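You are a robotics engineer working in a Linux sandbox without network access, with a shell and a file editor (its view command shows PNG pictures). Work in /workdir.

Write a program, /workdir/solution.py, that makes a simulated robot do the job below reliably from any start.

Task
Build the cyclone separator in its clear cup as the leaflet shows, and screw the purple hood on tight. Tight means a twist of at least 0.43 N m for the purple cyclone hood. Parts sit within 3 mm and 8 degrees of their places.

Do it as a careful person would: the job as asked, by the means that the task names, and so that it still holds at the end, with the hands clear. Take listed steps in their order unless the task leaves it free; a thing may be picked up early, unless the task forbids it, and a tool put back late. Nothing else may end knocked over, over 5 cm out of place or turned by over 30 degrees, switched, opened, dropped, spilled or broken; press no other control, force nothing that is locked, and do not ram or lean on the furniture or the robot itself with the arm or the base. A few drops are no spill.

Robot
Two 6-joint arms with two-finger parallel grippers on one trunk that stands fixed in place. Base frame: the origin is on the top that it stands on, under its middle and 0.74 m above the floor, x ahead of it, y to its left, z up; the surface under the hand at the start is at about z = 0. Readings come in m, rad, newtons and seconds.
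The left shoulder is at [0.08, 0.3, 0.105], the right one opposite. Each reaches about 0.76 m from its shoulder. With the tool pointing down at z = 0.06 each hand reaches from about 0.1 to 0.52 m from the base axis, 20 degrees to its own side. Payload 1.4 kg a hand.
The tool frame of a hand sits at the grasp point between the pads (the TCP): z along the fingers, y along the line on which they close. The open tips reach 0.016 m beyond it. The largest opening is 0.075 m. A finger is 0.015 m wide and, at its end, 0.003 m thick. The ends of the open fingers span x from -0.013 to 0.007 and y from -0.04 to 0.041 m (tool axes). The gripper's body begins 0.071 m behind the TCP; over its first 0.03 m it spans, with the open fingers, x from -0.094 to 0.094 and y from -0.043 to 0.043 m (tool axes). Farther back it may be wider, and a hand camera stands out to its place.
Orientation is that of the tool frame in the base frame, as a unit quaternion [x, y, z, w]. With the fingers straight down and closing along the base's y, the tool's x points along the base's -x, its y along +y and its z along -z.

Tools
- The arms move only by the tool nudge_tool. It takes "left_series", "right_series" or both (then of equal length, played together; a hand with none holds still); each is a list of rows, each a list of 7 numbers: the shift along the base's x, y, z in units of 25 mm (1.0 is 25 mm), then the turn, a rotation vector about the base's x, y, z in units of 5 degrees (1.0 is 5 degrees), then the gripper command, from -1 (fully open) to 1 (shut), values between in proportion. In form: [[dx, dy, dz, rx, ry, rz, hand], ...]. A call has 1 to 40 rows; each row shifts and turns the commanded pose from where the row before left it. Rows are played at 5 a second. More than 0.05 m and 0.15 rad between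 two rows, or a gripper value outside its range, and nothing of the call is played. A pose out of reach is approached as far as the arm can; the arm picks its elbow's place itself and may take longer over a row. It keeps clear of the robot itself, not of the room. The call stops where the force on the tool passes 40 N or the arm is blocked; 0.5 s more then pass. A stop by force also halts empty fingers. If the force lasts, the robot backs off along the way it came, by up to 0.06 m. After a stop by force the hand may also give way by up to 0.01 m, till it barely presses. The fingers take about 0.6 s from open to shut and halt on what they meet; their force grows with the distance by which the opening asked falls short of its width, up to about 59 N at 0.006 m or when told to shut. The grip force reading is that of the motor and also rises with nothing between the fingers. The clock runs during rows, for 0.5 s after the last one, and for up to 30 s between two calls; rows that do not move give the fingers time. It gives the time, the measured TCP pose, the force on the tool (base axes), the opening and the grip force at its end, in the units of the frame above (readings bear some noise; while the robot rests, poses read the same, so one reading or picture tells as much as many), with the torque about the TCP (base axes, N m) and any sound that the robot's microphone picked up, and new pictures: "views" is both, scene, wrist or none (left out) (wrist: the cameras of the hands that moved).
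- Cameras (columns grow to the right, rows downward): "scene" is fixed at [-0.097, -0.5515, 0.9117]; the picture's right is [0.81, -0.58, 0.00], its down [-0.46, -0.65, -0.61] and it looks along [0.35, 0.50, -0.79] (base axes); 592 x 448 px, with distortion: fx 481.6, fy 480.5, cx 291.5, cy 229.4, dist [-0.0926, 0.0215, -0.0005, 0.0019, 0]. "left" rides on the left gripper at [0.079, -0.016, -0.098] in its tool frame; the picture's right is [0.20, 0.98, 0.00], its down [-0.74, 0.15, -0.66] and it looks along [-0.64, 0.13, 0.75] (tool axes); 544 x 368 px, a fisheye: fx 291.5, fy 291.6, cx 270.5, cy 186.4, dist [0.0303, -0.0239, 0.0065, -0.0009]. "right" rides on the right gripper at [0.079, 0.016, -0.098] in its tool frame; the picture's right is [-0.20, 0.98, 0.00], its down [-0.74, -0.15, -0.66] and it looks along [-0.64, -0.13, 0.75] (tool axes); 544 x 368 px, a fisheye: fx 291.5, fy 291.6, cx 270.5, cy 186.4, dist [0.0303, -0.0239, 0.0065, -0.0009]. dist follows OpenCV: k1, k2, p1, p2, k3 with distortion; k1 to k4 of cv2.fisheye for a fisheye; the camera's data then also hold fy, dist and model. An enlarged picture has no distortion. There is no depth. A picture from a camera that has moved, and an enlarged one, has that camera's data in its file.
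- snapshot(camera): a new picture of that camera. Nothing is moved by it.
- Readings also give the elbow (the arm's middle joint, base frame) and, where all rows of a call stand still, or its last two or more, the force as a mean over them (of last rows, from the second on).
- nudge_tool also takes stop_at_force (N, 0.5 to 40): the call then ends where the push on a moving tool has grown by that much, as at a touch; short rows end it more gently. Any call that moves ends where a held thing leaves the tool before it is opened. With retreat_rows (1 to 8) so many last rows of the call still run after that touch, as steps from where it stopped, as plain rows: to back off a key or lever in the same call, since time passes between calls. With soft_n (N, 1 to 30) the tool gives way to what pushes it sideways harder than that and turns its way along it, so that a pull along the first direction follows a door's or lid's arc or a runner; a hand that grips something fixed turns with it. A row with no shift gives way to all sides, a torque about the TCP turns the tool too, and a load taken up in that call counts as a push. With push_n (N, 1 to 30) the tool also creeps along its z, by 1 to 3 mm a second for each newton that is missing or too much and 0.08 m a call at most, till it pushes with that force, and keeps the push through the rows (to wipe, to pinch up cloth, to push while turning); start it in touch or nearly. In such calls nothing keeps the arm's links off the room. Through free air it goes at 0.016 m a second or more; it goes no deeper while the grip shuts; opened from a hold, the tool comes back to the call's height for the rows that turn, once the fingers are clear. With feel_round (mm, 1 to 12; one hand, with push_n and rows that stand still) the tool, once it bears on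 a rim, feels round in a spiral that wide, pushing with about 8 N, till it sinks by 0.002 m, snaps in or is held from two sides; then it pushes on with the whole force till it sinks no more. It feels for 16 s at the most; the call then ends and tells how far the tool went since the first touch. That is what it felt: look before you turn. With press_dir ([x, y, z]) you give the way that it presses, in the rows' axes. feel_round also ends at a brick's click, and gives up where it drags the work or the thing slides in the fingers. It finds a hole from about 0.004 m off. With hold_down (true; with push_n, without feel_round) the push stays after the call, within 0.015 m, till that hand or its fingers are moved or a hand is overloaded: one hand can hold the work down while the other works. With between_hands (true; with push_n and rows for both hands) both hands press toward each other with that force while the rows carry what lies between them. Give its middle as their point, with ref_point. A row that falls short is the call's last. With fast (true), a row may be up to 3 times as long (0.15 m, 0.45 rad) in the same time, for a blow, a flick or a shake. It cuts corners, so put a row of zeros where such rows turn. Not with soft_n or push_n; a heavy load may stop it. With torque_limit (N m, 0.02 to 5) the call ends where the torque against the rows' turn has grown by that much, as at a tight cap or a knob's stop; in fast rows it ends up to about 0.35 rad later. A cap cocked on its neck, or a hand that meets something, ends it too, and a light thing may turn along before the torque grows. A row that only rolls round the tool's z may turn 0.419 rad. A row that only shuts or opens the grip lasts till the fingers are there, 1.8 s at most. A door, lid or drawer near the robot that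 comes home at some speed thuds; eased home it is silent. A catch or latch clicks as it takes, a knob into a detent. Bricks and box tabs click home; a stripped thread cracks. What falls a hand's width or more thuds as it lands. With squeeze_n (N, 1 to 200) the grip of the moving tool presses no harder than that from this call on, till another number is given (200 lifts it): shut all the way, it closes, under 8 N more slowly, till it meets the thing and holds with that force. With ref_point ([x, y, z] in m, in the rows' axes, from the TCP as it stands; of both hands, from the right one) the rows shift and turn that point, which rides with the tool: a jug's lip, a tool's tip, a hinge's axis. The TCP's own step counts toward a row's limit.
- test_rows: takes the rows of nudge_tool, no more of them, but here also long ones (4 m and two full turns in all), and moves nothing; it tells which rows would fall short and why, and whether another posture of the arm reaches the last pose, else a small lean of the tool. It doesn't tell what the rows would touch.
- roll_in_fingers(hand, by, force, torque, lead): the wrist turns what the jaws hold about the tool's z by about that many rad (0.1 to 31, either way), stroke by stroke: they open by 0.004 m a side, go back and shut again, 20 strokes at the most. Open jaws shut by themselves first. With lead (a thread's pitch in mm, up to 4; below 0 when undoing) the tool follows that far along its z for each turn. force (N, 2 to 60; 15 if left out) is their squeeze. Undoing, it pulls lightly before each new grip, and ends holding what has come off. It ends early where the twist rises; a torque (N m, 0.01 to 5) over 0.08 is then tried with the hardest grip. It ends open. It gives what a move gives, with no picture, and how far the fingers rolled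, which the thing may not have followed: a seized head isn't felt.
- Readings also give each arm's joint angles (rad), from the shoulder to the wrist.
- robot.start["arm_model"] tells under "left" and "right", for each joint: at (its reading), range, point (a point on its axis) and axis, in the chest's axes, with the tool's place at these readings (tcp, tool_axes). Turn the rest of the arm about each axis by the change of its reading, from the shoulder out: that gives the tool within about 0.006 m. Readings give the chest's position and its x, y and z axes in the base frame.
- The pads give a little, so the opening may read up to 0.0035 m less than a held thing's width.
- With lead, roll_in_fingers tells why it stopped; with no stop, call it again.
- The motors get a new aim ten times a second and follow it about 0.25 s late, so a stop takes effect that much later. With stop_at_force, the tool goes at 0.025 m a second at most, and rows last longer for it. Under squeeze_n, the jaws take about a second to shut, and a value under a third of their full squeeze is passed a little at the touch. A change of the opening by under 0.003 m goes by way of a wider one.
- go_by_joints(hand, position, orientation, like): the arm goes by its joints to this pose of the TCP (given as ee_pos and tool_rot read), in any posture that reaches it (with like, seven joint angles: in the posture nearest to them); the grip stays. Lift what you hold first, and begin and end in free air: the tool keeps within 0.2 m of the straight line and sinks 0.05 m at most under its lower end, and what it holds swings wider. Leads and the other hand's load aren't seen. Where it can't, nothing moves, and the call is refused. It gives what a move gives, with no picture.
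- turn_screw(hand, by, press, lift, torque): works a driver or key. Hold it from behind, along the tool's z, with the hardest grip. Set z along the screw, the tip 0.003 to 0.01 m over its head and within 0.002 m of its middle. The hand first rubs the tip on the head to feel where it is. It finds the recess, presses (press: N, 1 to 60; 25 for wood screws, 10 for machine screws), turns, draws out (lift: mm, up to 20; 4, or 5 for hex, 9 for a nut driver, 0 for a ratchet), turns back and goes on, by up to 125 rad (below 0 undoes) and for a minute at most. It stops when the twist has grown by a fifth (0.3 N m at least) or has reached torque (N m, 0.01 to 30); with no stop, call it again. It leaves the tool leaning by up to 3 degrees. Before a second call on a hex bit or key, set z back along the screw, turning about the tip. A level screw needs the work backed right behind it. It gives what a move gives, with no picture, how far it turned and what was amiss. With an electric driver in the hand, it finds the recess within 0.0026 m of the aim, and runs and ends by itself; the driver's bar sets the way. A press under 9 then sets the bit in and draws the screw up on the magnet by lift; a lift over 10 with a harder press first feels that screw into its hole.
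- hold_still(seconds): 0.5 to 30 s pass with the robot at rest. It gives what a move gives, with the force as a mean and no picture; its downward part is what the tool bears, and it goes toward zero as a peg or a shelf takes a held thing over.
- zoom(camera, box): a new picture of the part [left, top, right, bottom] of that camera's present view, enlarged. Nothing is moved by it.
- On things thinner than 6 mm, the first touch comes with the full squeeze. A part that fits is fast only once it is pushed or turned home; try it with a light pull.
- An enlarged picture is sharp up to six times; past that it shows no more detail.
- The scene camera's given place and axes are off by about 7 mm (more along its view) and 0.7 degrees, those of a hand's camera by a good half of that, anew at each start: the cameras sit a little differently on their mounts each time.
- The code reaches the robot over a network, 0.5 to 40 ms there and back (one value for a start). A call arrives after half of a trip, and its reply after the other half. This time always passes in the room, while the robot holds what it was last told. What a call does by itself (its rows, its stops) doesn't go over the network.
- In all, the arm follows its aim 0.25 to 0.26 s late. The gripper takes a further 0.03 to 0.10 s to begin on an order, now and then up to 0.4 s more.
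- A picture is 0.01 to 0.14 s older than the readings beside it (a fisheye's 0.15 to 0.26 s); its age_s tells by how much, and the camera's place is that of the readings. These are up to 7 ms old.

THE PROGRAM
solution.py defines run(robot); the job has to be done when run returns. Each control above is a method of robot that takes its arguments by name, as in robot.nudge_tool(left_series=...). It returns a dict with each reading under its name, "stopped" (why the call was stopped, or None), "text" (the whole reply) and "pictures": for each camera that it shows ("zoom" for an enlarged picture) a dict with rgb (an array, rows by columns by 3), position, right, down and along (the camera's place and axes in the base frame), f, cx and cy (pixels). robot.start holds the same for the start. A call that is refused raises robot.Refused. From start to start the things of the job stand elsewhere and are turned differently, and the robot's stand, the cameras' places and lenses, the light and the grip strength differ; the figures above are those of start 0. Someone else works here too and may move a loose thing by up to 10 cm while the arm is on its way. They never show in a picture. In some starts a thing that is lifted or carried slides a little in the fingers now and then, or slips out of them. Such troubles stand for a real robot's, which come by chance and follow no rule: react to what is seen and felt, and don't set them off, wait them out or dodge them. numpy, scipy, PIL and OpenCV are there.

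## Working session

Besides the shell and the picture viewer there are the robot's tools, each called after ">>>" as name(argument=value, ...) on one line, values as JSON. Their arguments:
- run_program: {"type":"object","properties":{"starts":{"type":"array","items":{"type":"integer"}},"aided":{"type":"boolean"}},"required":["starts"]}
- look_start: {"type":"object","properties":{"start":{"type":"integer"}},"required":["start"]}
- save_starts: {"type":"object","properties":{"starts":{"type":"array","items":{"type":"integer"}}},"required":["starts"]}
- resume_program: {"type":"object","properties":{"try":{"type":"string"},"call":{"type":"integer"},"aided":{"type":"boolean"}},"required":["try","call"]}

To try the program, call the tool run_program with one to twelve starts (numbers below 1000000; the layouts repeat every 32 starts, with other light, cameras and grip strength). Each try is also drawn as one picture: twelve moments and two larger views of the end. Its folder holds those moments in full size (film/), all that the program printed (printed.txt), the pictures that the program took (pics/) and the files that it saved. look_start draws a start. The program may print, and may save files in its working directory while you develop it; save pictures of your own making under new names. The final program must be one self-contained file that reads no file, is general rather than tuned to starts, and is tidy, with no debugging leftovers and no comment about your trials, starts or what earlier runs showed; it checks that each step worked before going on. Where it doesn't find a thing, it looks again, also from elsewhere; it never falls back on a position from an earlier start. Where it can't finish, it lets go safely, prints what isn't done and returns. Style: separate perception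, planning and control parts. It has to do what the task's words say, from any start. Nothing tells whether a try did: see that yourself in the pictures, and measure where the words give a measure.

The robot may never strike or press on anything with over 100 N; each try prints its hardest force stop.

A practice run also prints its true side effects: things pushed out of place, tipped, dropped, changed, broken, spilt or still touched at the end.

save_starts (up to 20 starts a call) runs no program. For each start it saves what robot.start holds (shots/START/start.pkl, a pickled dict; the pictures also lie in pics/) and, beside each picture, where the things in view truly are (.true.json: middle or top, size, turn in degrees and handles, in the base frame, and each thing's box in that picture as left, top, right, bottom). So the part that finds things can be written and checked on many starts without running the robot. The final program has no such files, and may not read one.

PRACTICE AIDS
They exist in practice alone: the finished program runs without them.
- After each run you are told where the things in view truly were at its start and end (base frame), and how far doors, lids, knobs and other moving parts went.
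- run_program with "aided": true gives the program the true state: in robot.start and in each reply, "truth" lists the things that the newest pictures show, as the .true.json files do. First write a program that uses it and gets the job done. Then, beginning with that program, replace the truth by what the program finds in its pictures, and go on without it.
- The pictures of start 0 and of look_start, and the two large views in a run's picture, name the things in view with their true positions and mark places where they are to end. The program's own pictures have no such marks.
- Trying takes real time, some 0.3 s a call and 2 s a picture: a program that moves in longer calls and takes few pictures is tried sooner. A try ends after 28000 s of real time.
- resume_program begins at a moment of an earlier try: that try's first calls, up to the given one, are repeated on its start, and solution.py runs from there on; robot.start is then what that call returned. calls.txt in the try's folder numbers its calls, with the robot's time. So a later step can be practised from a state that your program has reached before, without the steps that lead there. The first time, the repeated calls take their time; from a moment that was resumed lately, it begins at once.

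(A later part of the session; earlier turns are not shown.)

```bash
cd /workdir && cat src/f_scouting.py
```

```text
# =============================================================================
# The job: what is known of the bench
# =============================================================================

SEARCH_ORDER = [STAND, HOOD, SKIRT, DISC, CONE, DECK, SHROUD, CARTRIDGE, TUBE]
BEFORE_THE_ROBOT = ((0.3, 0.0), 0.2, 0.5)
CUP_RADIUS = 0.061


def distance_on_table(points, things):
    return np.min([thing.distance(points * (1, 1, 0) + (0, 0, 0.008)) for thing in things], 0)


class Bench:
    """The things that have been found, and the spots where parts may go."""

    def __init__(self):
        self.things, self.jig = [], None
        self.lost = {}          # by kind, the part that went missing last, as it was then
        self.robot_base = np.eye(4)

    @property
    def surroundings(self):
        fixtures = [Thing(MAST, self.robot_base)]
        fixtures += [Thing(ARM_FOOT, self.robot_base @ shift(*BASE * (1, side, 0)))
                     for side in SIDE.values()]
        if self.jig:
            fixtures += [Thing(zone, self.jig.pose) for zone in (LEAFLET_ZONE, NEIGHBOUR_ZONES)]
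        return fixtures

    @property
    def known(self):
        return self.things + self.surroundings

    @property
    def obstacles(self):
        return self.known + self.sought

    @property
    def sought(self):
        """The lost parts that have not been found again."""
        return [self.lost[kind] for kind in self.missing() if kind in self.lost]

    @property
    def region(self):
        """The centre and half sizes of the area in which parts may lie."""
        return (0.3, place(self.jig.pose)[1]), 0.32, 0.46

    @property
    def assembly(self):
        """The jig and the parts that are built in, from the bottom up."""
        return [thing for thing in self.things if thing.fixed]

    @property
    def to_do(self):
        return BUILD_ORDER[len(self.assembly[1:]):]

    def loose(self, kind):
        return [thing for thing in self.things if thing.kind is kind and not thing.fixed]

    def but(self, thing):
        return [other for other in self.things if other is not thing]

    def over_cup(self, thing):
        return norm((thing.middle - place(self.jig.pose))[:2]) < CUP_RADIUS

    def missing(self):
        """How many of each kind have not been found."""
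        lacking = {kind: max(1, BUILD_ORDER.count(kind)) - sum(t.kind is kind for t in self.things)
                   for kind in SEARCH_ORDER}
        return {kind: count for kind, count in lacking.items() if count > 0}

    def lose(self, thing):
        self.things, self.lost[thing.kind] = self.but(thing), thing

    def hiding_places(self):
        """Points at which the missing things may be, and how likely each is."""
        table = table_points(*self.region, 0.025) + (0, 0, 0.02)
        table = table[distance_on_table(table, self.known) > 0.005]
        points, weights = [table], [np.full(len(table), 1 / len(table))]
        top = self.assembly[-1].hull[:, 2].max()
        for last in self.sought:
            near = np.exp(-(norm((table - last.middle)[:, :2], axis=1) / 0.12) ** 2) + 1e-9
            points += [table, circle(HOLE_CIRCLE, 8, top + 0.005) + place(self.jig.pose)]
            weights += [3 * near / near.sum(), np.full(8, 2 if self.over_cup(last) else 0.1)]
        return np.vstack(points), np.concatenate(weights)

    def seats(self, kind):
        """The places in the assembly that are open to a part of this kind."""
        decks = [thing.pose for thing in self.assembly if thing.kind is DECK]
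        yaw = heading(decks[0]) if decks else heading(self.jig.pose) + np.pi / 2
        axis = shift(*place(decks[0] if kind is CONE else self.jig.pose)[:2], kind.seat * MM)
        holes = circle(HOLE_CIRCLE, 6) if kind is CONE else np.zeros((1, 3))
        taken = [place(thing.pose) for thing in self.assembly if thing.kind is kind]
        return [Spot(pose, (kind.entry - kind.seat) * MM, (kind.clear - kind.seat) * MM, True,
                     kind.period) for pose in axis @ rz(yaw) @ shift(*holes.T)
                if all(norm(place(pose) - other) > 0.015 for other in taken)]

    def stopovers(self, thing, pose):
        """Spots near the pose where the part may be put down, to be gripped anew."""
        kind = thing.kind
        points = table_points((0.32, place(self.jig.pose)[1]), 0.2, 0.36, 0.04)
        room = distance_on_table(points, self.but(thing) + self.surroundings)
        points = points[room > kind.shape.size + 0.025]
        points = points[np.argsort(norm(points - place(pose), axis=1))]
        spots = [Spot(shift(*point)) for point in points[::len(points) // 12 + 1]]
        if kind is CONE:
            spots = [Spot(stand.pose @ shift(x * MM, y * MM, 0.010), 0.030, 0.048)
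                     for stand in self.loose(STAND) for x, y, _, _ in STAND_HOLES]
            spots = [spot for spot in spots if all(
                norm(place(spot.pose) - place(cone.pose)) > 0.015 for cone in self.loose(CONE))]
        if kind.lying and tilt(pose) > 45 * DEG:
            spots += [Spot(lying) for point in points[:32:8]
                      for lying in resting_poses(kind, point, True)[::3]]
        return spots


# =============================================================================
# The job: taking pictures
# =============================================================================

class Eyes:
    """Takes pictures, and knows where their cameras were and what the robot covers."""

    def __init__(self, link, arms, bench):
        self.link, self.arms, self.bench = link, arms, bench
        self.first_pictures = link.readings["pictures"]
        self.scene_pose = reported_pose(self.first_pictures["scene"])
        self.table_tints = {}

    def pose(self, camera):
        arm = self.arms.get(camera)
        return arm.model.camera(arm.joints) if arm else self.scene_pose

    def view(self, camera, picture):
        covers = [moved_balls(self.bench.robot_base, balls) for balls in MAST_COVERS]
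        for name, arm in self.arms.items():
            margin = 0.008 if name != camera else 0.004 if arm.calibration.tcp is None else 0.0005
            groups = arm_covers(arm.model, arm.joints, arm.width, margin)
            covers += groups[:-1] if name == camera else groups
        view = View(picture, self.pose(camera), covers)
        view.table_tint = self.table_tints.get(camera)
        return view

    def wide(self, camera):
        view = self.view(camera, self.link.call("snapshot", camera=camera)["pictures"][camera])
        tint = view.measure_table(table_points(*BEFORE_THE_ROBOT, 0.012))
        if tint is not None:
            view.table_tint = self.table_tints[camera] = tint
        return view

    def zoom(self, camera, box):
        return self.view(camera, self.link.call("zoom", camera=camera, box=box)["pictures"]["zoom"])

    def close(self, camera, points):
        """An enlarged view of the points."""
        lens = Lens(self.first_pictures[camera])
        return self.zoom(camera, lens.box_round(apply(inv(self.pose(camera)), points), 75))

    def tiles(self, region):
        """Enlarged views of the scene camera that together show the region."""
        whole = View(self.first_pictures["scene"], self.scene_pose, [])
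        points = table_points(*region, 0.02) + (0, 0, 0.025)
        pixels = whole.project(points[whole.shows(points)])
        if not len(pixels):
            return []
        picture = np.array([whole.lens.width, whole.lens.height])
        size = picture * np.clip(whole.scale(points.mean(0)) / 1000, 1 / 6, 1)
        low = np.minimum(pixels.min(0) - 0.05 * size, picture - size).clip(0)
        high = np.minimum(pixels.max(0) - 0.95 * size, picture - size).clip(low)
        counts = np.ceil((high - low) / (0.9 * size)).astype(int) + 1
        corners = np.c_[tuple(grid(*map(np.linspace, low, high, counts)))]
        return [self.zoom("scene", [int(value) for value in (*corner, *(corner + size))])
                for corner in corners
                if (np.abs(pixels - corner - size / 2) < 0.45 * size).all(1).sum() > 10]

    def scene_past(self, arm, joints):
        """What the scene camera would show with the arm in that posture."""
        return View(self.first_pictures["scene"], self.scene_pose,
                    arm_covers(arm.model, joints, FULL_OPENING, 0))

    def would_show(self, arm, postures, points):
        """Which points the hand camera would show well, from each posture."""
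        covers = arm_covers(arm.model, arm.joints, FULL_OPENING, 0.006)[4:-1]
        now = View(self.first_pictures[arm.name], self.pose(arm.name), covers)
        alike = apply(now.pose @ inv(arm.model.camera(postures)), points)
        return (now.shows(alike) & now.lens.inside(now.project(alike), 25)
                & (now.scale(alike) > 1.1 * DETAIL))


# =============================================================================
# The job: finding the things and keeping track of them
# =============================================================================

class Scout:
    """Looks for things with all three cameras, and checks on them as the work goes on."""

    def __init__(self, arms, bench, eyes, mover):
        self.arms, self.bench, self.eyes, self.mover = arms, bench, eyes, mover

    def survey(self):
        self.find_jig()
        views = self.eyes.tiles(self.bench.region)
        for arm in sorted(self.arms.values(),
                          key=lambda arm: -norm(arm.model.foot - self.bench.jig.middle)):
            views += self.calibrate(arm)
        ready = [arm for arm in self.arms.values() if arm.calibration.done]
        if not ready:
            raise Trouble("no hand camera could make out the jig")
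        drift = [place(arm.model.tool(arm.home) - forward(arm.side, arm.home)) for arm in ready]
        self.bench.robot_base = shift(*np.mean(drift, 0)[:2])
        self.search(views)

    def find_jig(self):
        """Finds the jig, from which all places are then counted."""
        points = table_points(*BEFORE_THE_ROBOT, 0.02)
        hidden = {name: np.ones(len(points)) for name in self.arms}
        for _ in range(4):
            for name, arm in self.arms.items():
                postures = parkings(arm.side)
                covered = np.array([~self.eyes.scene_past(arm, joints).shows(points)
                                    for joints in postures])
                best = (covered @ hidden[name] + 0.01 * hidden[name].sum() * np.arange(4)).argmin()
                hidden[name] *= 1 + 9 * covered[best]
                arm.parking = postures[best]
                self.mover.park(arm)
            self.eyes.wide("scene")
            views = self.eyes.tiles(BEFORE_THE_ROBOT)
            for jig in find(views, JIG, 1, BEFORE_THE_ROBOT, [], SURE - 0.1):
                jig = Thing(JIG, levelled(jig.pose), fixed=True)
                view = self.eyes.close("scene", jig.hull)
                pose, fit = measure_camera(view, jig, 0.5, SCENE_CAMERA_DOUBT)
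                if fit.support > SURE - 0.1:
                    self.eyes.scene_pose, self.bench.jig, self.bench.things = pose, jig, [jig]
                    return
        raise Trouble("the jig with the cup was not found")

    def calibrate(self, arm, wanted=6):
        """Sights the jig from several postures; gives the wide views that were taken."""
        jig, calibration = self.bench.jig, arm.calibration
        postures = lookouts(self.mover.space(arm, high=True), 6000)
        shown = self.eyes.would_show(arm, postures, apply(jig.pose, JIG.dabs)).mean(1)
        postures, shown, views = postures[shown > 0.65], shown[shown > 0.65], []
        for _ in range(min(2 * wanted, len(postures))):
            away = norm(place(arm.model.camera(postures)) - jig.middle, axis=1)
            worth = (calibration.gain(postures) + 8 * shown - 10 * away
                     - 0.5 * np.abs(postures - arm.joints).max(1))
            shown[worth.argmax()] = -np.inf
            try:
                self.mover.travel(arm, postures[worth.argmax()], FULL_OPENING)
            except Trouble:
                continue
            views += self.sight_jig(arm)
            if len(views) == wanted:
                break
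        if calibration.done:
            calibration.tcp = measure_tcp(views, arm.model.nominal_mount)
            calibration.solve()
        return views

    def sight_jig(self, arm):
        jig, calibration = self.bench.jig, arm.calibration
        wide = self.eyes.wide(arm.name)
        for doubt in sorted({np.clip(3 * calibration.doubt(arm.joints), 2, 9), 9}):
            pose, fit = measure_camera(wide, jig, doubt, HAND_CAMERA_DOUBT)
            if fit.support > SURE - 0.1:
                close = self.eyes.close(arm.name, apply(wide.pose @ inv(pose), jig.hull))
                close.pose = pose
                wide.pose, fit = measure_camera(close, jig, 0.5, HAND_CAMERA_DOUBT)
                if fit.support > SURE - 0.05:
                    calibration.add(arm.joints, wide.pose, fit.information)
                    return [wide]
        return []

    def search(self, views, looks=8):
        """Finds the missing things, looking with the hands where the views show nothing."""
        bench, arm, seen = self.bench, None, []
        points, weights = bench.hiding_places()
        for look in range(looks + 1):
            seen += views
            self.find_on_table(views, SURE + 0.07)
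            for lost in bench.sought if arm else ():
                self.find_off_table(arm, lost, seen)
            if not bench.missing() or not looks:
                return
            if look < looks:
                for view in views:
                    searched = view.unhidden(points, bench.things) & (view.scale(points) > DETAIL)
                    weights[searched & (points[:, 2] < 0.05)] *= 0.2
                arm, shown = self.look_at(points, weights, seen)
                weights[shown] *= 0.5
                views = [self.eyes.wide(arm.name)]
        self.find_on_table(seen, SURE - 0.1)

    def find_on_table(self, views, least):
        """Adds the missing things that the views show with at least that credibility."""
        bench = self.bench
        for kind, count in bench.missing().items():
            bench.things += find(views, kind, count, bench.region, bench.known, least)

    def find_off_table(self, arm, lost, views):
        """Looks for a lost part in its seats, and on or against other things."""
        bench, kind = self.bench, lost.kind
        for seat in bench.seats(kind) if kind in bench.to_do[:1] else ():
            if views[-1].shows(place(seat.above(seat.entry))):
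                found = self.inspect(arm, Thing(kind, seat.pose), seat)
                if found:
                    return bench.things.append(found)
        places = perches(kind, lost.middle, bench.things)
        for middle in itertools.islice(peaks_on_perches(views, kind, places, bench.things), 3):
            if views[-1].shows(middle):
                view = self.eyes.close(arm.name, middle + (kind.shape.size + 0.015) * SIX_WAYS)
                found = find_fallen(view, kind, middle, bench.things)
                if found:
                    return bench.things.append(found)

    def look_at(self, points, weights, earlier):
        """Brings a hand camera near the weighted points from a new side; the arm and its points."""
        options = []
        for name in self.mover.spaces():
            arm = self.arms[name]
            postures = lookouts(self.mover.space(arm, high=True))
            shown = self.eyes.would_show(arm, postures, points)
            eyes = place(arm.model.camera(postures))
            rays = eyes[:, None] - points
            worth = (shown * rays[..., 2] / (rays ** 2).sum(-1)) @ weights
            for view in earlier:
                worth *= np.minimum(norm(eyes - place(view.pose), axis=1) / 0.2, 1)
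            worth *= 1.5 if arm is self.mover.active else 1
            options += [(worth[i], arm, postures[i], shown[i]) for i in np.argsort(-worth)[:6]]
        for _, arm, posture, shown in sorted(options, key=lambda option: -option[0]):
            with suppress(Trouble):
                self.mover.travel(arm, posture, FULL_OPENING)
                return arm, shown
        raise Trouble("neither hand can look round")

    def follow_moves(self, views):
        """Finds loose things again that the views no longer show at their places."""
        for thing in self.bench.things:
            others = self.bench.but(thing)
            if not thing.fixed and has_left(views, thing, others):
                for moved in find(views, thing.kind, 1, (thing.middle, 0.12, 0.12),
                                  others + self.bench.surroundings, SURE):
                    thing.pose = moved.pose

    def update(self, kind):
        """Brings the bench up to date before a part of this kind is fetched."""
        views = self.eyes.tiles(self.bench.region)
        self.follow_moves(views)
        if self.bench.missing():
            if self.mover.active:
                views.append(self.eyes.wide(self.mover.active.name))
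            urgent = kind in self.bench.missing() and (
                kind in self.bench.lost or not self.bench.loose(kind))
            self.search(views, looks=8 if urgent else 0)

    def confirm(self, arm, thing):
        """Measures a part that the hand is about to grip; Trouble if it has been moved."""
        others, expected = self.bench.but(thing), thing.at(thing.pose)
        self.eyes.wide(arm.name)
        view = self.eyes.close(arm.name, np.vstack([thing.hull + 0.012, thing.hull - 0.012]))
        fit = measure_loose(view, thing, others)
        if fit.support < SURE or has_left([view], thing.at(fit.pose), others):
            self.bench.lose(thing)
            raise Trouble("it is no longer where it was seen")
        thing.pose = fit.pose
        if max(apart(thing, expected), norm(place(thing.pose - expected.pose))) > 0.012:
            raise Trouble("it has been moved")

    def check_grip(self, arm):
        """Measures how the part sits in the fingers."""
        if not arm.holds(arm.load.thing.kind):
            raise Trouble("it has slipped from the fingers")
        view = self.eyes.close(arm.name, arm.held.hull)
        fit = measure_held(view, arm.held, self.bench.but(arm.load.thing), arm.tool)
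        if fit.support > SURE - 0.1:
            arm.load.pose = inv(arm.tool) @ fit.pose

    def apparent(self, arm, spot, part):
        """The spot's pose as the hand camera sees it past the part, and the view that shows it."""
        if not spot.final:
            return spot.pose, self.eyes.close(arm.name, part.hull)
        assembly = self.bench.assembly
        view = self.eyes.close(arm.name, np.vstack([part.hull, *(t.hull for t in assembly[-7:])]))
        loose = [thing for thing in self.bench.but(arm.load and arm.load.thing) if not thing.fixed]
        target = measure_assembly(view, assembly, [part, *loose]).motion @ spot.pose
        # Where the seat does not centre the part, the arm's own reckoning counts as much.
        return line(spot.pose, target, 3)[1] if part.kind.floats else target, view

    def inspect(self, arm, part, spot):
        """Looks for the part at a spot; gives it as it is found there, fixed if it sits well."""
        kind, others = part.kind, self.bench.things
        target, view = self.apparent(arm, spot, part)
        spin = rz(spin_to(spot.pose, part.pose, spot.period))
        fit = measure_seated(view, part.at(target @ spin), others)
        if credibility(view, kind, fit, others) < SURE - 0.05:
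            return None
        found, wanted = Thing(kind, spot.pose @ inv(target) @ fit.pose), part.at(spot.pose @ spin)
        miss, (aside, askew) = found.middle - wanted.middle, (4, 6) if kind is CONE else (3, 3)
        if (spot.final and norm(miss[:2]) < aside * MM and miss[2] < 3.5 * MM
                and tilt(found.pose) < askew * DEG):
            pose = wanted.pose if kind is CONE else levelled(found.pose, place(spot.pose)[2])
            return Thing(kind, pose, fixed=True)
        return found
```

```bash
cd /workdir && cat src/a_geometry.py src/c1_views.py
```

```text
"""Builds the cyclone separator in its cup and screws the hood on.

The file has five parts: geometry (poses, kinematics, the parts' shapes),
perception (finding things in pictures, calibrating the arms), planning
(grasps and collision-free paths), control (moves, grips, screwing) and the
job that ties them together. Units are metres and radians; poses are 4x4
matrices in the base frame, and most helpers also take stacks of them.
"""
import itertools
from collections import Counter
from contextlib import suppress
from dataclasses import dataclass, field, replace
from functools import cached_property

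import cv2
import numpy as np
from scipy.optimize import linear_sum_assignment
from scipy.spatial.transform import Rotation

MM = 0.001
DEG = np.pi / 180
SIX_WAYS = np.vstack([np.eye(3), -np.eye(3)])


class Trouble(Exception):
    """A step did not work; it may be tried again."""


class OutOfReach(Trouble):
    """The arm cannot take a posture, so the step has to be tried in another way."""


# =============================================================================
# Geometry: poses
# =============================================================================

def shift(x=0.0, y=0.0, z=0.0):
    x, y, z = np.broadcast_arrays(x, y, z)
    pose = np.zeros(x.shape + (4, 4)) + np.eye(4)
    pose[..., 0, 3], pose[..., 1, 3], pose[..., 2, 3] = x, y, z
    return pose


def turn(axis, angle):
    i, j = (axis + 1) % 3, (axis + 2) % 3
    pose = np.zeros(np.shape(angle) + (4, 4)) + np.eye(4)
    pose[..., i, i] = pose[..., j, j] = np.cos(angle)
    pose[..., j, i] = np.sin(angle)
    pose[..., i, j] = -np.sin(angle)
    return pose


def rx(angle):
    return turn(0, angle)


def ry(angle):
    return turn(1, angle)


def rz(angle):
    return turn(2, angle)


inv = np.linalg.inv
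norm = np.linalg.norm


def place(pose):
    return pose[..., :3, 3]


def apply(pose, points):
    """The points (n x 3) carried by each pose."""
    return points @ pose[..., :3, :3].swapaxes(-1, -2) + pose[..., None, :3, 3]


def frame(axes, origin):
    """The pose with these three axes (made square) and this origin."""
    u, _, vt = np.linalg.svd(np.array(axes, float).T)
    pose = shift(*origin)
    pose[:3, :3] = u @ vt
    return pose


def twist(step, centre):
    """Shift by step[:3] and turn by the rotation vector step[3:] about centre."""
    step = np.asarray(step, float)
    rotation = Rotation.from_rotvec(step[..., 3:].reshape(-1, 3)).as_matrix()
    pose = np.zeros(step.shape[:-1] + (4, 4)) + np.eye(4)
    pose[..., :3, :3] = rotation.reshape(step.shape[:-1] + (3, 3))
    pose[..., :3, 3] = centre + step[..., :3] - pose[..., :3, :3] @ centre
    return pose


def gap(to, start):
    """The shift and rotation vector that lead from one pose to another."""
    rotation = to[..., :3, :3] @ start[..., :3, :3].swapaxes(-1, -2)
    vector = Rotation.from_matrix(rotation.reshape(-1, 3, 3)).as_rotvec()
    return np.concatenate([place(to) - place(start),
                           vector.reshape(rotation.shape[:-1])], -1)


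def line(start, end, count=8):
    """Poses evenly spaced on the straight way, both ends included."""
    steps = np.linspace(0, 1, count)[:, None] * gap(end, start)
    return twist(steps, place(start)) @ start


def tilt(pose):
    return np.arccos(np.clip(pose[..., 2, 2], -1, 1))


def heading(pose):
    return np.arctan2(pose[1, 0] - pose[0, 1], pose[0, 0] + pose[1, 1])


def levelled(pose, height=0.0):
    return shift(*place(pose)[:2], height) @ rz(heading(pose))


def wrap(angle, period=2 * np.pi):
    return (angle + period / 2) % period - period / 2


def grid(*axes):
    """All combinations of the values, as one flat array for each axis."""
    return [values.ravel() for values in np.meshgrid(*axes, indexing="ij")]


def span(limit, step):
    count = round(limit / step)
    return np.arange(-count, count + 1) * step


# =============================================================================
# Geometry: the arms
# =============================================================================

SIDE = {"left": 1.0, "right": -1.0}
BASE = np.array([0.06, 0.30, 0.105])
SHOULDER, UPPER_ARM, FOREARM, WRIST, CRANK = 0.02, 0.264, 0.2523, 0.074, 0.2402
FLANGE_TO_TCP = shift(0.044, 0, 0.1663)
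JOINT_LOW = np.array([-2.58, -1.535, 0.035, -1.5359, 0.035, -2.059])
JOINT_HIGH = np.array([3.019, 2.059, 3.054, 1.5359, 3.1067, 2.059])
SAG = np.array([(0, 0.4, 0, 0, 0, 0), (0, 0.25, 0.2, 0, 0, 0), (0, 0.07, 0.07, 0.65, 0, 0)]) * DEG
FULL_OPENING = 0.075
DOWN = np.diag([-1.0, 1.0, -1.0, 1.0])


def pointing(yaw, pitch, roll=0.0):
    """The tool facing along yaw, its fingers pitched outward from straight down."""
    return rz(yaw) @ ry(-pitch) @ rx(roll) @ DOWN


def link_poses(side, joints):
    """Poses of the upper arm, the forearm, the wrist link and the tool."""
    q = np.moveaxis(joints, -1, 0)
    upper = shift(*BASE * (1, side, 1)) @ rz(-side * q[0]) @ shift(SHOULDER) @ ry(q[1])
    fore = upper @ shift(z=UPPER_ARM) @ ry(q[2] - CRANK)
    wrist = fore @ shift(z=FOREARM) @ ry(q[3] + CRANK)
    flange = wrist @ shift(z=WRIST) @ rx(-side * (q[4] - np.pi / 2)) @ rz(-side * q[5])
    return upper, fore, wrist, flange @ FLANGE_TO_TCP


def forward(side, joints):
    return link_poses(side, joints)[3]


def backward(side, tool):
    """The joint angles for tool poses; NaN where they are too far away."""
    x, y, z = np.moveaxis(place(tool @ inv(FLANGE_TO_TCP)) - BASE * (1, side, 1), -1, 0)
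    azimuth = np.arctan2(y, x)
    local = rz(-azimuth) @ tool
    sway = -np.arcsin(np.clip(local[..., 1, 2], -1, 1))
    slope = np.arctan2(local[..., 0, 2], local[..., 2, 2]) % (2 * np.pi)
    rest = rx(-sway) @ ry(-slope) @ local
    roll = np.arctan2(rest[..., 1, 0], rest[..., 0, 0])
    out = np.hypot(x, y) - SHOULDER - WRIST * np.sin(slope)
    up = z - WRIST * np.cos(slope)
    cosine = (out ** 2 + up ** 2 - UPPER_ARM ** 2 - FOREARM ** 2) / (2 * UPPER_ARM * FOREARM)
    bend = np.arccos(np.where(np.abs(cosine) < 1, cosine, np.nan))
    lean = np.arctan2(out, up) - np.arctan2(FOREARM * np.sin(bend),
                                            UPPER_ARM + FOREARM * np.cos(bend))
    return np.stack([-side * azimuth, lean, bend + CRANK, slope - lean - bend - CRANK,
                     np.pi / 2 - side * sway, -side * roll], -1)


def joint_room(joints):
    """The least distance to a joint limit; negative where there is no solution."""
    room = np.minimum(joints - JOINT_LOW, JOINT_HIGH - joints).min(-1)
    return np.nan_to_num(room, nan=-1.0)


def sag(joints):
    """How far the three lifting joints give under the arm's own weight."""
    levers = np.sin(np.cumsum(joints[..., 1:4], -1) - (0, CRANK, 0))
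    return levers @ SAG


class ArmModel:
    """Where the tool and the hand camera truly are for given joint readings.

    The 18 errors are six joint offsets, a twist of the arm's base and a twist
    of the camera on its mount.
    """

    def __init__(self, side, mount, errors=np.zeros(18)):
        self.side, self.nominal_mount, self.errors = side, mount, errors
        self.foot = BASE * (1, side, 0)
        self.base = twist(errors[6:12], self.foot)
        self.mount = twist(errors[12:], place(mount)) @ mount

    def changed(self, step):
        return ArmModel(self.side, self.nominal_mount, self.errors + step)

    def links(self, joints):
        true = joints + self.errors[:6] + sag(joints)
        return [self.base @ pose for pose in link_poses(self.side, true)]

    def tool(self, joints):
        return self.links(joints)[3]

    def camera(self, joints):
        return self.tool(joints) @ self.mount

    def solve(self, tool):
        joints = backward(self.side, inv(self.base) @ tool) - self.errors[:6]
        return joints - sag(joints)


# =============================================================================
# Perception: pictures
# =============================================================================

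# Log red/green, log blue/green and log brightness against the table: means, then spreads.
COLOURS = {
    "table": ((0, 0, 0), (0.04, 0.04, 0.45)),
    "grey": ((0.11, -0.05, -0.4), (0.05, 0.06, 0.6)),
    "black": ((0.11, -0.04, -1.2), (0.08, 0.08, 0.45)),
    "charcoal": ((0.16, -0.06, -0.65), (0.06, 0.06, 0.35)),
    "white": ((0.19, -0.13, 0.5), (0.07, 0.07, 0.25)),
    "wood": ((0.39, -0.46, -0.05), (0.08, 0.1, 0.4)),
    "yellow": ((0.4, -1.25, -0.4), (0.12, 0.3, 0.7)),
    "orange": ((0.87, -0.8, -0.3), (0.18, 0.3, 0.5)),
    "blue": ((-0.33, 0.41, -0.35), (0.13, 0.13, 0.4)),
    "purple": ((0.53, 0.57, -0.6), (0.17, 0.2, 0.5)),
}


def tints(rgb):
    red, green, blue = np.moveaxis(np.log(rgb + 6), -1, 0)
    return np.stack([red - green, blue - green, (red + green + blue) / 3], -1)


class Lens:
    """Maps points in a camera's own frame to pixels."""

    def __init__(self, picture):
        self.height, self.width = picture["rgb"].shape[:2]
        self.focal = np.array([picture["f"], picture.get("fy", picture["f"])])
        self.centre = np.array([picture["cx"], picture["cy"]])
        self.model, self.dist = picture.get("model"), picture.get("dist")

    def pixels(self, points):
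        flat, depth = points[..., :2], points[..., 2:]
        if self.model == "fisheye":
            r = norm(flat, axis=-1, keepdims=True) + 1e-12
            angle = np.minimum(np.arctan2(r, depth), 1.6)
            flat = flat / r * angle * np.polyval([*self.dist[::-1], 1], angle ** 2)
        else:
            flat = flat / np.maximum(depth, 1e-4)
            if self.model:
                k1, k2, p1, p2, k3 = self.dist
                x, y = flat[..., :1], flat[..., 1:]
                r2 = x * x + y * y
                flat = (flat * (np.polyval([k3, k2, k1, 1], r2) + 2 * p1 * y + 2 * p2 * x)
                        + r2 * (p2, p1))
        return flat * self.focal + self.centre

    def inside(self, pixels, border=3):
        return ((pixels > border) & (pixels < np.subtract((self.width, self.height), border + 1))
                ).all(-1)

    def box_round(self, points, least):
        """A square box inside the picture that holds as many of the points as it can."""
        size = np.array([self.width, self.height])
        pixels = np.clip(self.pixels(points), 0, size)
        low, high = pixels.min(0), pixels.max(0)
        half = np.clip((high - low).max() / 2 + 4, least / 2, size.min() / 2)
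        middle = np.clip((low + high) / 2, half, size - half)
        return [int(value) for value in (*(middle - half), *(middle + half))]


def reported_pose(picture):
    return frame([picture["right"], picture["down"], picture["along"]], picture["position"])


class View:
    """A picture, its camera's pose, and which of its pixels the robot covers."""

    def __init__(self, picture, pose, covers):
        self.picture, self.lens, self.pose = picture, Lens(picture), pose
        self.covered = np.zeros(picture["rgb"].shape[:2], np.uint8)
        self.table_tint, self.likenesses, self.edges = None, {}, {}
        for balls in covers:
            self.cover(balls)

    def cover(self, balls):
        centres = apply(inv(self.pose), balls[:, :3])
        ahead = centres[:, 2] > balls[:, 3] + 0.01
        if ahead.any():
            sphere = np.vstack([circle(1.08, 8), circle(0.75, 4, 0.75), circle(0.75, 4, -0.75)])
            outline = self.lens.pixels(centres[ahead, None] + balls[ahead, 3:, None] * sphere)
            hull = cv2.convexHull(np.clip(outline, -9000, 9000).reshape(-1, 2).astype(np.int32))
            cv2.fillConvexPoly(self.covered, hull, 1)
            cv2.polylines(self.covered, [hull], True, 1, 5)

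    def project(self, points):
        return self.lens.pixels((points - place(self.pose)) @ self.pose[:3, :3])

    def scale(self, point):
        """Pixels to the metre at that point."""
        return self.lens.focal[0] / norm(point - place(self.pose), axis=-1)

    def index(self, pixels):
        rounded = np.clip(pixels + 0.5, 0, (self.lens.width - 1, self.lens.height - 1)).astype(int)
        return rounded[..., 1], rounded[..., 0]

    def shows(self, points):
        pixels = self.project(points)
        return self.lens.inside(pixels) & (self.covered[self.index(pixels)] == 0)

    def unhidden(self, points, things):
        """Which of the points (n x 3) are in view with none of the things before them."""
        seen, eye = self.shows(points), place(self.pose)
        rays = points - eye
        for thing in things:
            shape, middle = thing.kind.shape, thing.middle - eye
            along = np.clip(rays @ middle / (rays * rays).sum(1), 0, 1)
            near = seen & (norm(rays * along[:, None] - middle, axis=1) < shape.size)
            if near.any():
                local = apply(inv(thing.pose), np.vstack([eye, points[near]]))
                seen[near] = ~shape.hides(local[1:], local[0])
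        return seen

    @cached_property
    def smooth(self):
        return cv2.GaussianBlur(self.picture["rgb"].astype(np.float32), (0, 0), 0.7)

    def measure_table(self, points):
        """The table's tint, taken as that of the bluer among these points; None if few show."""
        points = points[self.shows(points)]
        if len(points) < 100:
            return None
        found = tints(self.smooth[self.index(self.project(points))])
        low, high = np.percentile(found[:, 0], (10, 35))
        return np.median(found[(found[:, 0] >= low) & (found[:, 0] <= high)], 0)

    def likeness(self, colour, points):
        """How much the picture has that colour at the points, and which of them it shows."""
        if colour not in self.likenesses:
            seen = tints(self.smooth[::2, ::2]) - self.table_tint
            like, table = (np.exp(-0.5 * (((seen - mean) / spread) ** 2).sum(-1))
                           for mean, spread in (COLOURS[colour], COLOURS["table"]))
            self.likenesses[colour] = (like / (like + table + 0.04)).astype(np.float16)
        pixels = self.project(points)
        rows, columns = self.index(pixels)
        shown = self.lens.inside(pixels) & (self.covered[rows, columns] == 0)
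        return self.likenesses[colour][rows // 2, columns // 2] * shown, shown

    def coarseness(self, point):
        """By how much the picture is shrunk for a first search round that point."""
        return int(np.clip(round(self.scale(point) / 1300), 2, 6))

    def edge_maps(self, shrink):
        """For twelve directions, how much of an edge lies near each pixel of the shrunk picture."""
        if shrink not in self.edges:
            image = cv2.GaussianBlur(self.smooth, (0, 0), 0.4 * shrink)
            dx, dy = (cv2.Sobel(image, cv2.CV_32F, i, 1 - i) * shrink / 8 for i in (1, 0))
            xx, xy, yy, level = (
                cv2.resize(values.sum(2), None, None, 1 / shrink, 1 / shrink, cv2.INTER_AREA)
                for values in (dx * dx, dx * dy, dy * dy, image / 3))
            strength = (xx + yy) / (level + 40) ** 2
            strength /= strength + 0.08 ** 2
            angle = np.arctan2(2 * xy, xx - yy) / 2
            maps = []
            for direction in np.arange(12, dtype=np.float32) * np.pi / 12:
                near = cv2.GaussianBlur(strength * np.cos(angle - direction) ** 12, (0, 0), 0.9)
                maps.append(1.5 * (near - 0.7 * cv2.blur(near, (15, 15))))
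            self.edges[shrink] = np.array(maps, np.float16)
        return self.edges[shrink]

    def edge_score(self, pixels, normals, shrink):
        """How well each set of pixels lies on edges that run across the normals."""
        direction = np.round(np.arctan2(normals[:, 1], normals[:, 0]) / (np.pi / 12)).astype(int)
        rows, columns = self.index(pixels)
        usable = self.lens.inside(pixels) & (self.covered[rows, columns] == 0)
        maps = self.edge_maps(shrink)
        values = maps[direction % 12, np.minimum(rows // shrink, maps.shape[1] - 1),
                      np.minimum(columns // shrink, maps.shape[2] - 1)]
        return (values * usable).sum(-1, dtype=float)

    def edges_across(self, pixels, normals, width):
        """Offsets along each normal of the four strongest edges, and their strengths."""
        offsets = np.arange(-width - 2, width + 3.0)
        spots = pixels[:, None] + normals[:, None] * offsets[:, None]
        sideways = normals[:, None, ::-1] * (1.2, -1.2)
        colours = sum(cv2.remap(self.smooth, (spots + k * sideways).astype(np.float32), None,
                                cv2.INTER_CUBIC, borderMode=cv2.BORDER_REPLICATE)
                      for k in (-1, 0, 1)) / 3
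        slope = norm(colours[:, 2:] - colours[:, :-2], axis=2)
        before, here, after = slope[:, :-2], slope[:, 1:-1], slope[:, 2:]
        exact = offsets[2:-2] + (before - after) / 2 / np.minimum(before - 2 * here + after, -1e-6)
        contrast = here / (colours[:, 2:-2].mean(2) + 40)
        peak = (here > before) & (here >= after) & (contrast > 0.025)
        strength = peak * contrast ** 2 / (contrast ** 2 + 0.08 ** 2)
        best = np.argsort(-strength, axis=1)[:, :4]
        return np.take_along_axis(exact, best, 1), np.take_along_axis(strength, best, 1)


# =============================================================================
# Perception: laying the shapes' edges on those in the pictures
# =============================================================================

class Outline:
    """The edge points of some things that one view should show."""

    def __init__(self, view, things, others):
        points, directions = [], []
        for thing in things:
            eye = place(inv(thing.pose) @ view.pose)
            step = min(5 / view.scale(thing.middle), thing.kind.shape.size / 6)
            local, along = thing.kind.shape.edges(eye, max(step, thing.kind.shape.size / 40))
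            points.append(apply(thing.pose, local))
            directions.append(along @ thing.pose[:3, :3].T)
        points, directions = np.vstack(points), np.vstack(directions)
        seen = view.unhidden(points, [*things, *others])
        self.view, self.points = view, points[seen]
        self.pixels = view.project(self.points)
        tangents = view.project(self.points + 1e-4 * directions[seen]) - self.pixels
        self.normals = tangents[:, ::-1] * (-1, 1) / (norm(tangents, axis=1, keepdims=True) + 1e-12)

    def search(self, width):
        self.offsets, self.strengths = self.view.edges_across(self.pixels, self.normals, width)

    def compare(self, motion, centre, spread):
        """For each moved point: its distance to an edge, a weight, and a Jacobian row."""
        points = apply(motion, self.points)
        moved = ((self.view.project(points + 1e-5 * np.eye(4, 3, -1)[:, None]) - self.pixels)
                 * self.normals).sum(-1)
        misses = self.offsets - moved[0][:, None]
        weights = self.strengths * np.exp(-0.5 * (misses / spread) ** 2)
        total = weights.sum(1) + 1e-12
        sure = np.minimum(1, 1.5 * (weights * self.strengths).sum(1) / total)
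        slopes = (moved[1:] - moved[0]).T / 1e-5
        return ((weights * misses).sum(1) / total, sure * total / (total + 0.15),
                np.c_[slopes, np.cross(points - centre, slopes)])


@dataclass
class Fit:
    pose: np.ndarray            # where the first of the things turned out to be
    motion: np.ndarray          # what moves them all there
    support: float = 0.0        # the share of their edges that was found
    count: int = 0              # how many edge points were in view
    information: np.ndarray = field(default_factory=lambda: np.zeros((6, 6)))

    @property
    def worth(self):
        return self.support * self.count / (self.count + 20)


def outlines(views, things, others, motion):
    moved = [thing.at(motion @ thing.pose) for thing in things]
    found = (Outline(view, moved, others) for view in views)
    return [outline for outline in found if len(outline.points) >= 8]


def refine(views, things, others, centre, doubt, motion):
    """Improves a motion of the things; doubt is the covariance of a twist round centre."""
    trust, anchor, first = inv(doubt), shift(*centre), things[0]
    shrink = max(view.coarseness(first.middle) for view in views)
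    spin = np.r_[0, 0, 0, (motion @ first.pose)[:3, 2]]
    no_spin = np.outer(spin, spin) * (0 if first.kind.period else 1e10)     # for round things
    for width in sorted({3 * shrink, 6, 3}, reverse=True):
        seen, start = outlines(views, things, others, motion), motion
        if not seen:
            return Fit(first.pose, np.eye(4))
        for outline in seen:
            outline.search(width)
        for spread in np.geomspace(width / 2, max(width / 5, 0.7), 4):
            pivot = place(motion @ anchor)
            rows = [outline.compare(motion @ inv(start), pivot, spread) for outline in seen]
            misses, weights, jacobian = map(np.concatenate, zip(*rows))
            weighted = jacobian.T * weights / spread ** 2 / max(1, weights.sum() / 60)
            information = weighted @ jacobian
            pull = weighted @ misses - trust @ gap(motion @ anchor, anchor)
            motion = twist(np.linalg.solve(information + trust + no_spin, pull), pivot) @ motion
    pose = motion @ first.pose
    if not first.kind.period:
        pose = pose @ rz(-heading(inv(first.pose) @ pose))
    return Fit(pose, motion, weights.mean(), len(weights), information)


def promising(views, things, others, motions, count):
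    """The few distinct motions that put most edges of the things on edges in the views."""
    seen = outlines(views, things, others, np.eye(4))
    if not seen:
        return
    scores, total = np.zeros(len(motions)), sum(len(outline.points) for outline in seen)
    for outline in seen:
        view, step = outline.view, 1 + total * len(motions) // 800000
        shrink = view.coarseness(things[0].middle)
        pixels = view.project(apply(motions, outline.points[::step]))
        scores += step * view.edge_score(pixels, outline.normals[::step], shrink) / (total + 20)
    probe = view.project(apply(motions, outline.points[::len(outline.points) // 8]))
    for _ in range(count):
        best = scores.argmax()
        if np.isfinite(scores[best]):
            yield scores[best], motions[best]
        scores[norm(probe - probe[best], axis=2).max(1) < 3 * shrink] = -np.inf


def align(views, options, others, doubt, trials, centre=None, tries=2, kept=0):
    """Finds which option (a list of things) matches the views best, and how it must move.

    The trials are twists to start from; they and the doubt are about the centre,
    or about the middle of an option's first thing.
    """
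    starts = []
    for things in options:
        pivot = things[0].middle if centre is None else centre
        starts += [(score, things, pivot, motion) for score, motion
                   in promising(views, things, others, twist(trials, pivot), tries)]
    starts.sort(key=lambda start: -start[0])
    best = Fit(options[0][0].pose, np.eye(4))
    for _, things, pivot, motion in starts[:kept or tries]:
        fit = refine(views, things, others, pivot, doubt, motion)
        if fit.worth > 0.7 * best.worth:
            again = refine(views, things, others, pivot, doubt, fit.motion)
            best = max(best, fit, again, key=lambda fit: fit.worth)
    return best


def doubts(*sigmas, axes=np.eye(4)):
    """The covariance of a twist from six spreads (mm, degrees) along the given axes."""
    root = np.kron(np.eye(2), axes[:3, :3]) * np.array(sigmas) * np.repeat([MM, DEG], 3)
    return root @ root.T


def trial_twists(x=(0,), y=(0,), z=(0,), about_x=(0,), about_y=(0,), about_z=(0,), axes=np.eye(4)):
    """All combinations of shifts (mm) and turns (degrees) along the given axes."""
    steps = np.c_[tuple(grid(x, y, z, about_x, about_y, about_z))] * np.repeat([MM, DEG], 3)
    return (steps.reshape(-1, 3) @ axes[:3, :3].T).reshape(-1, 6)
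```

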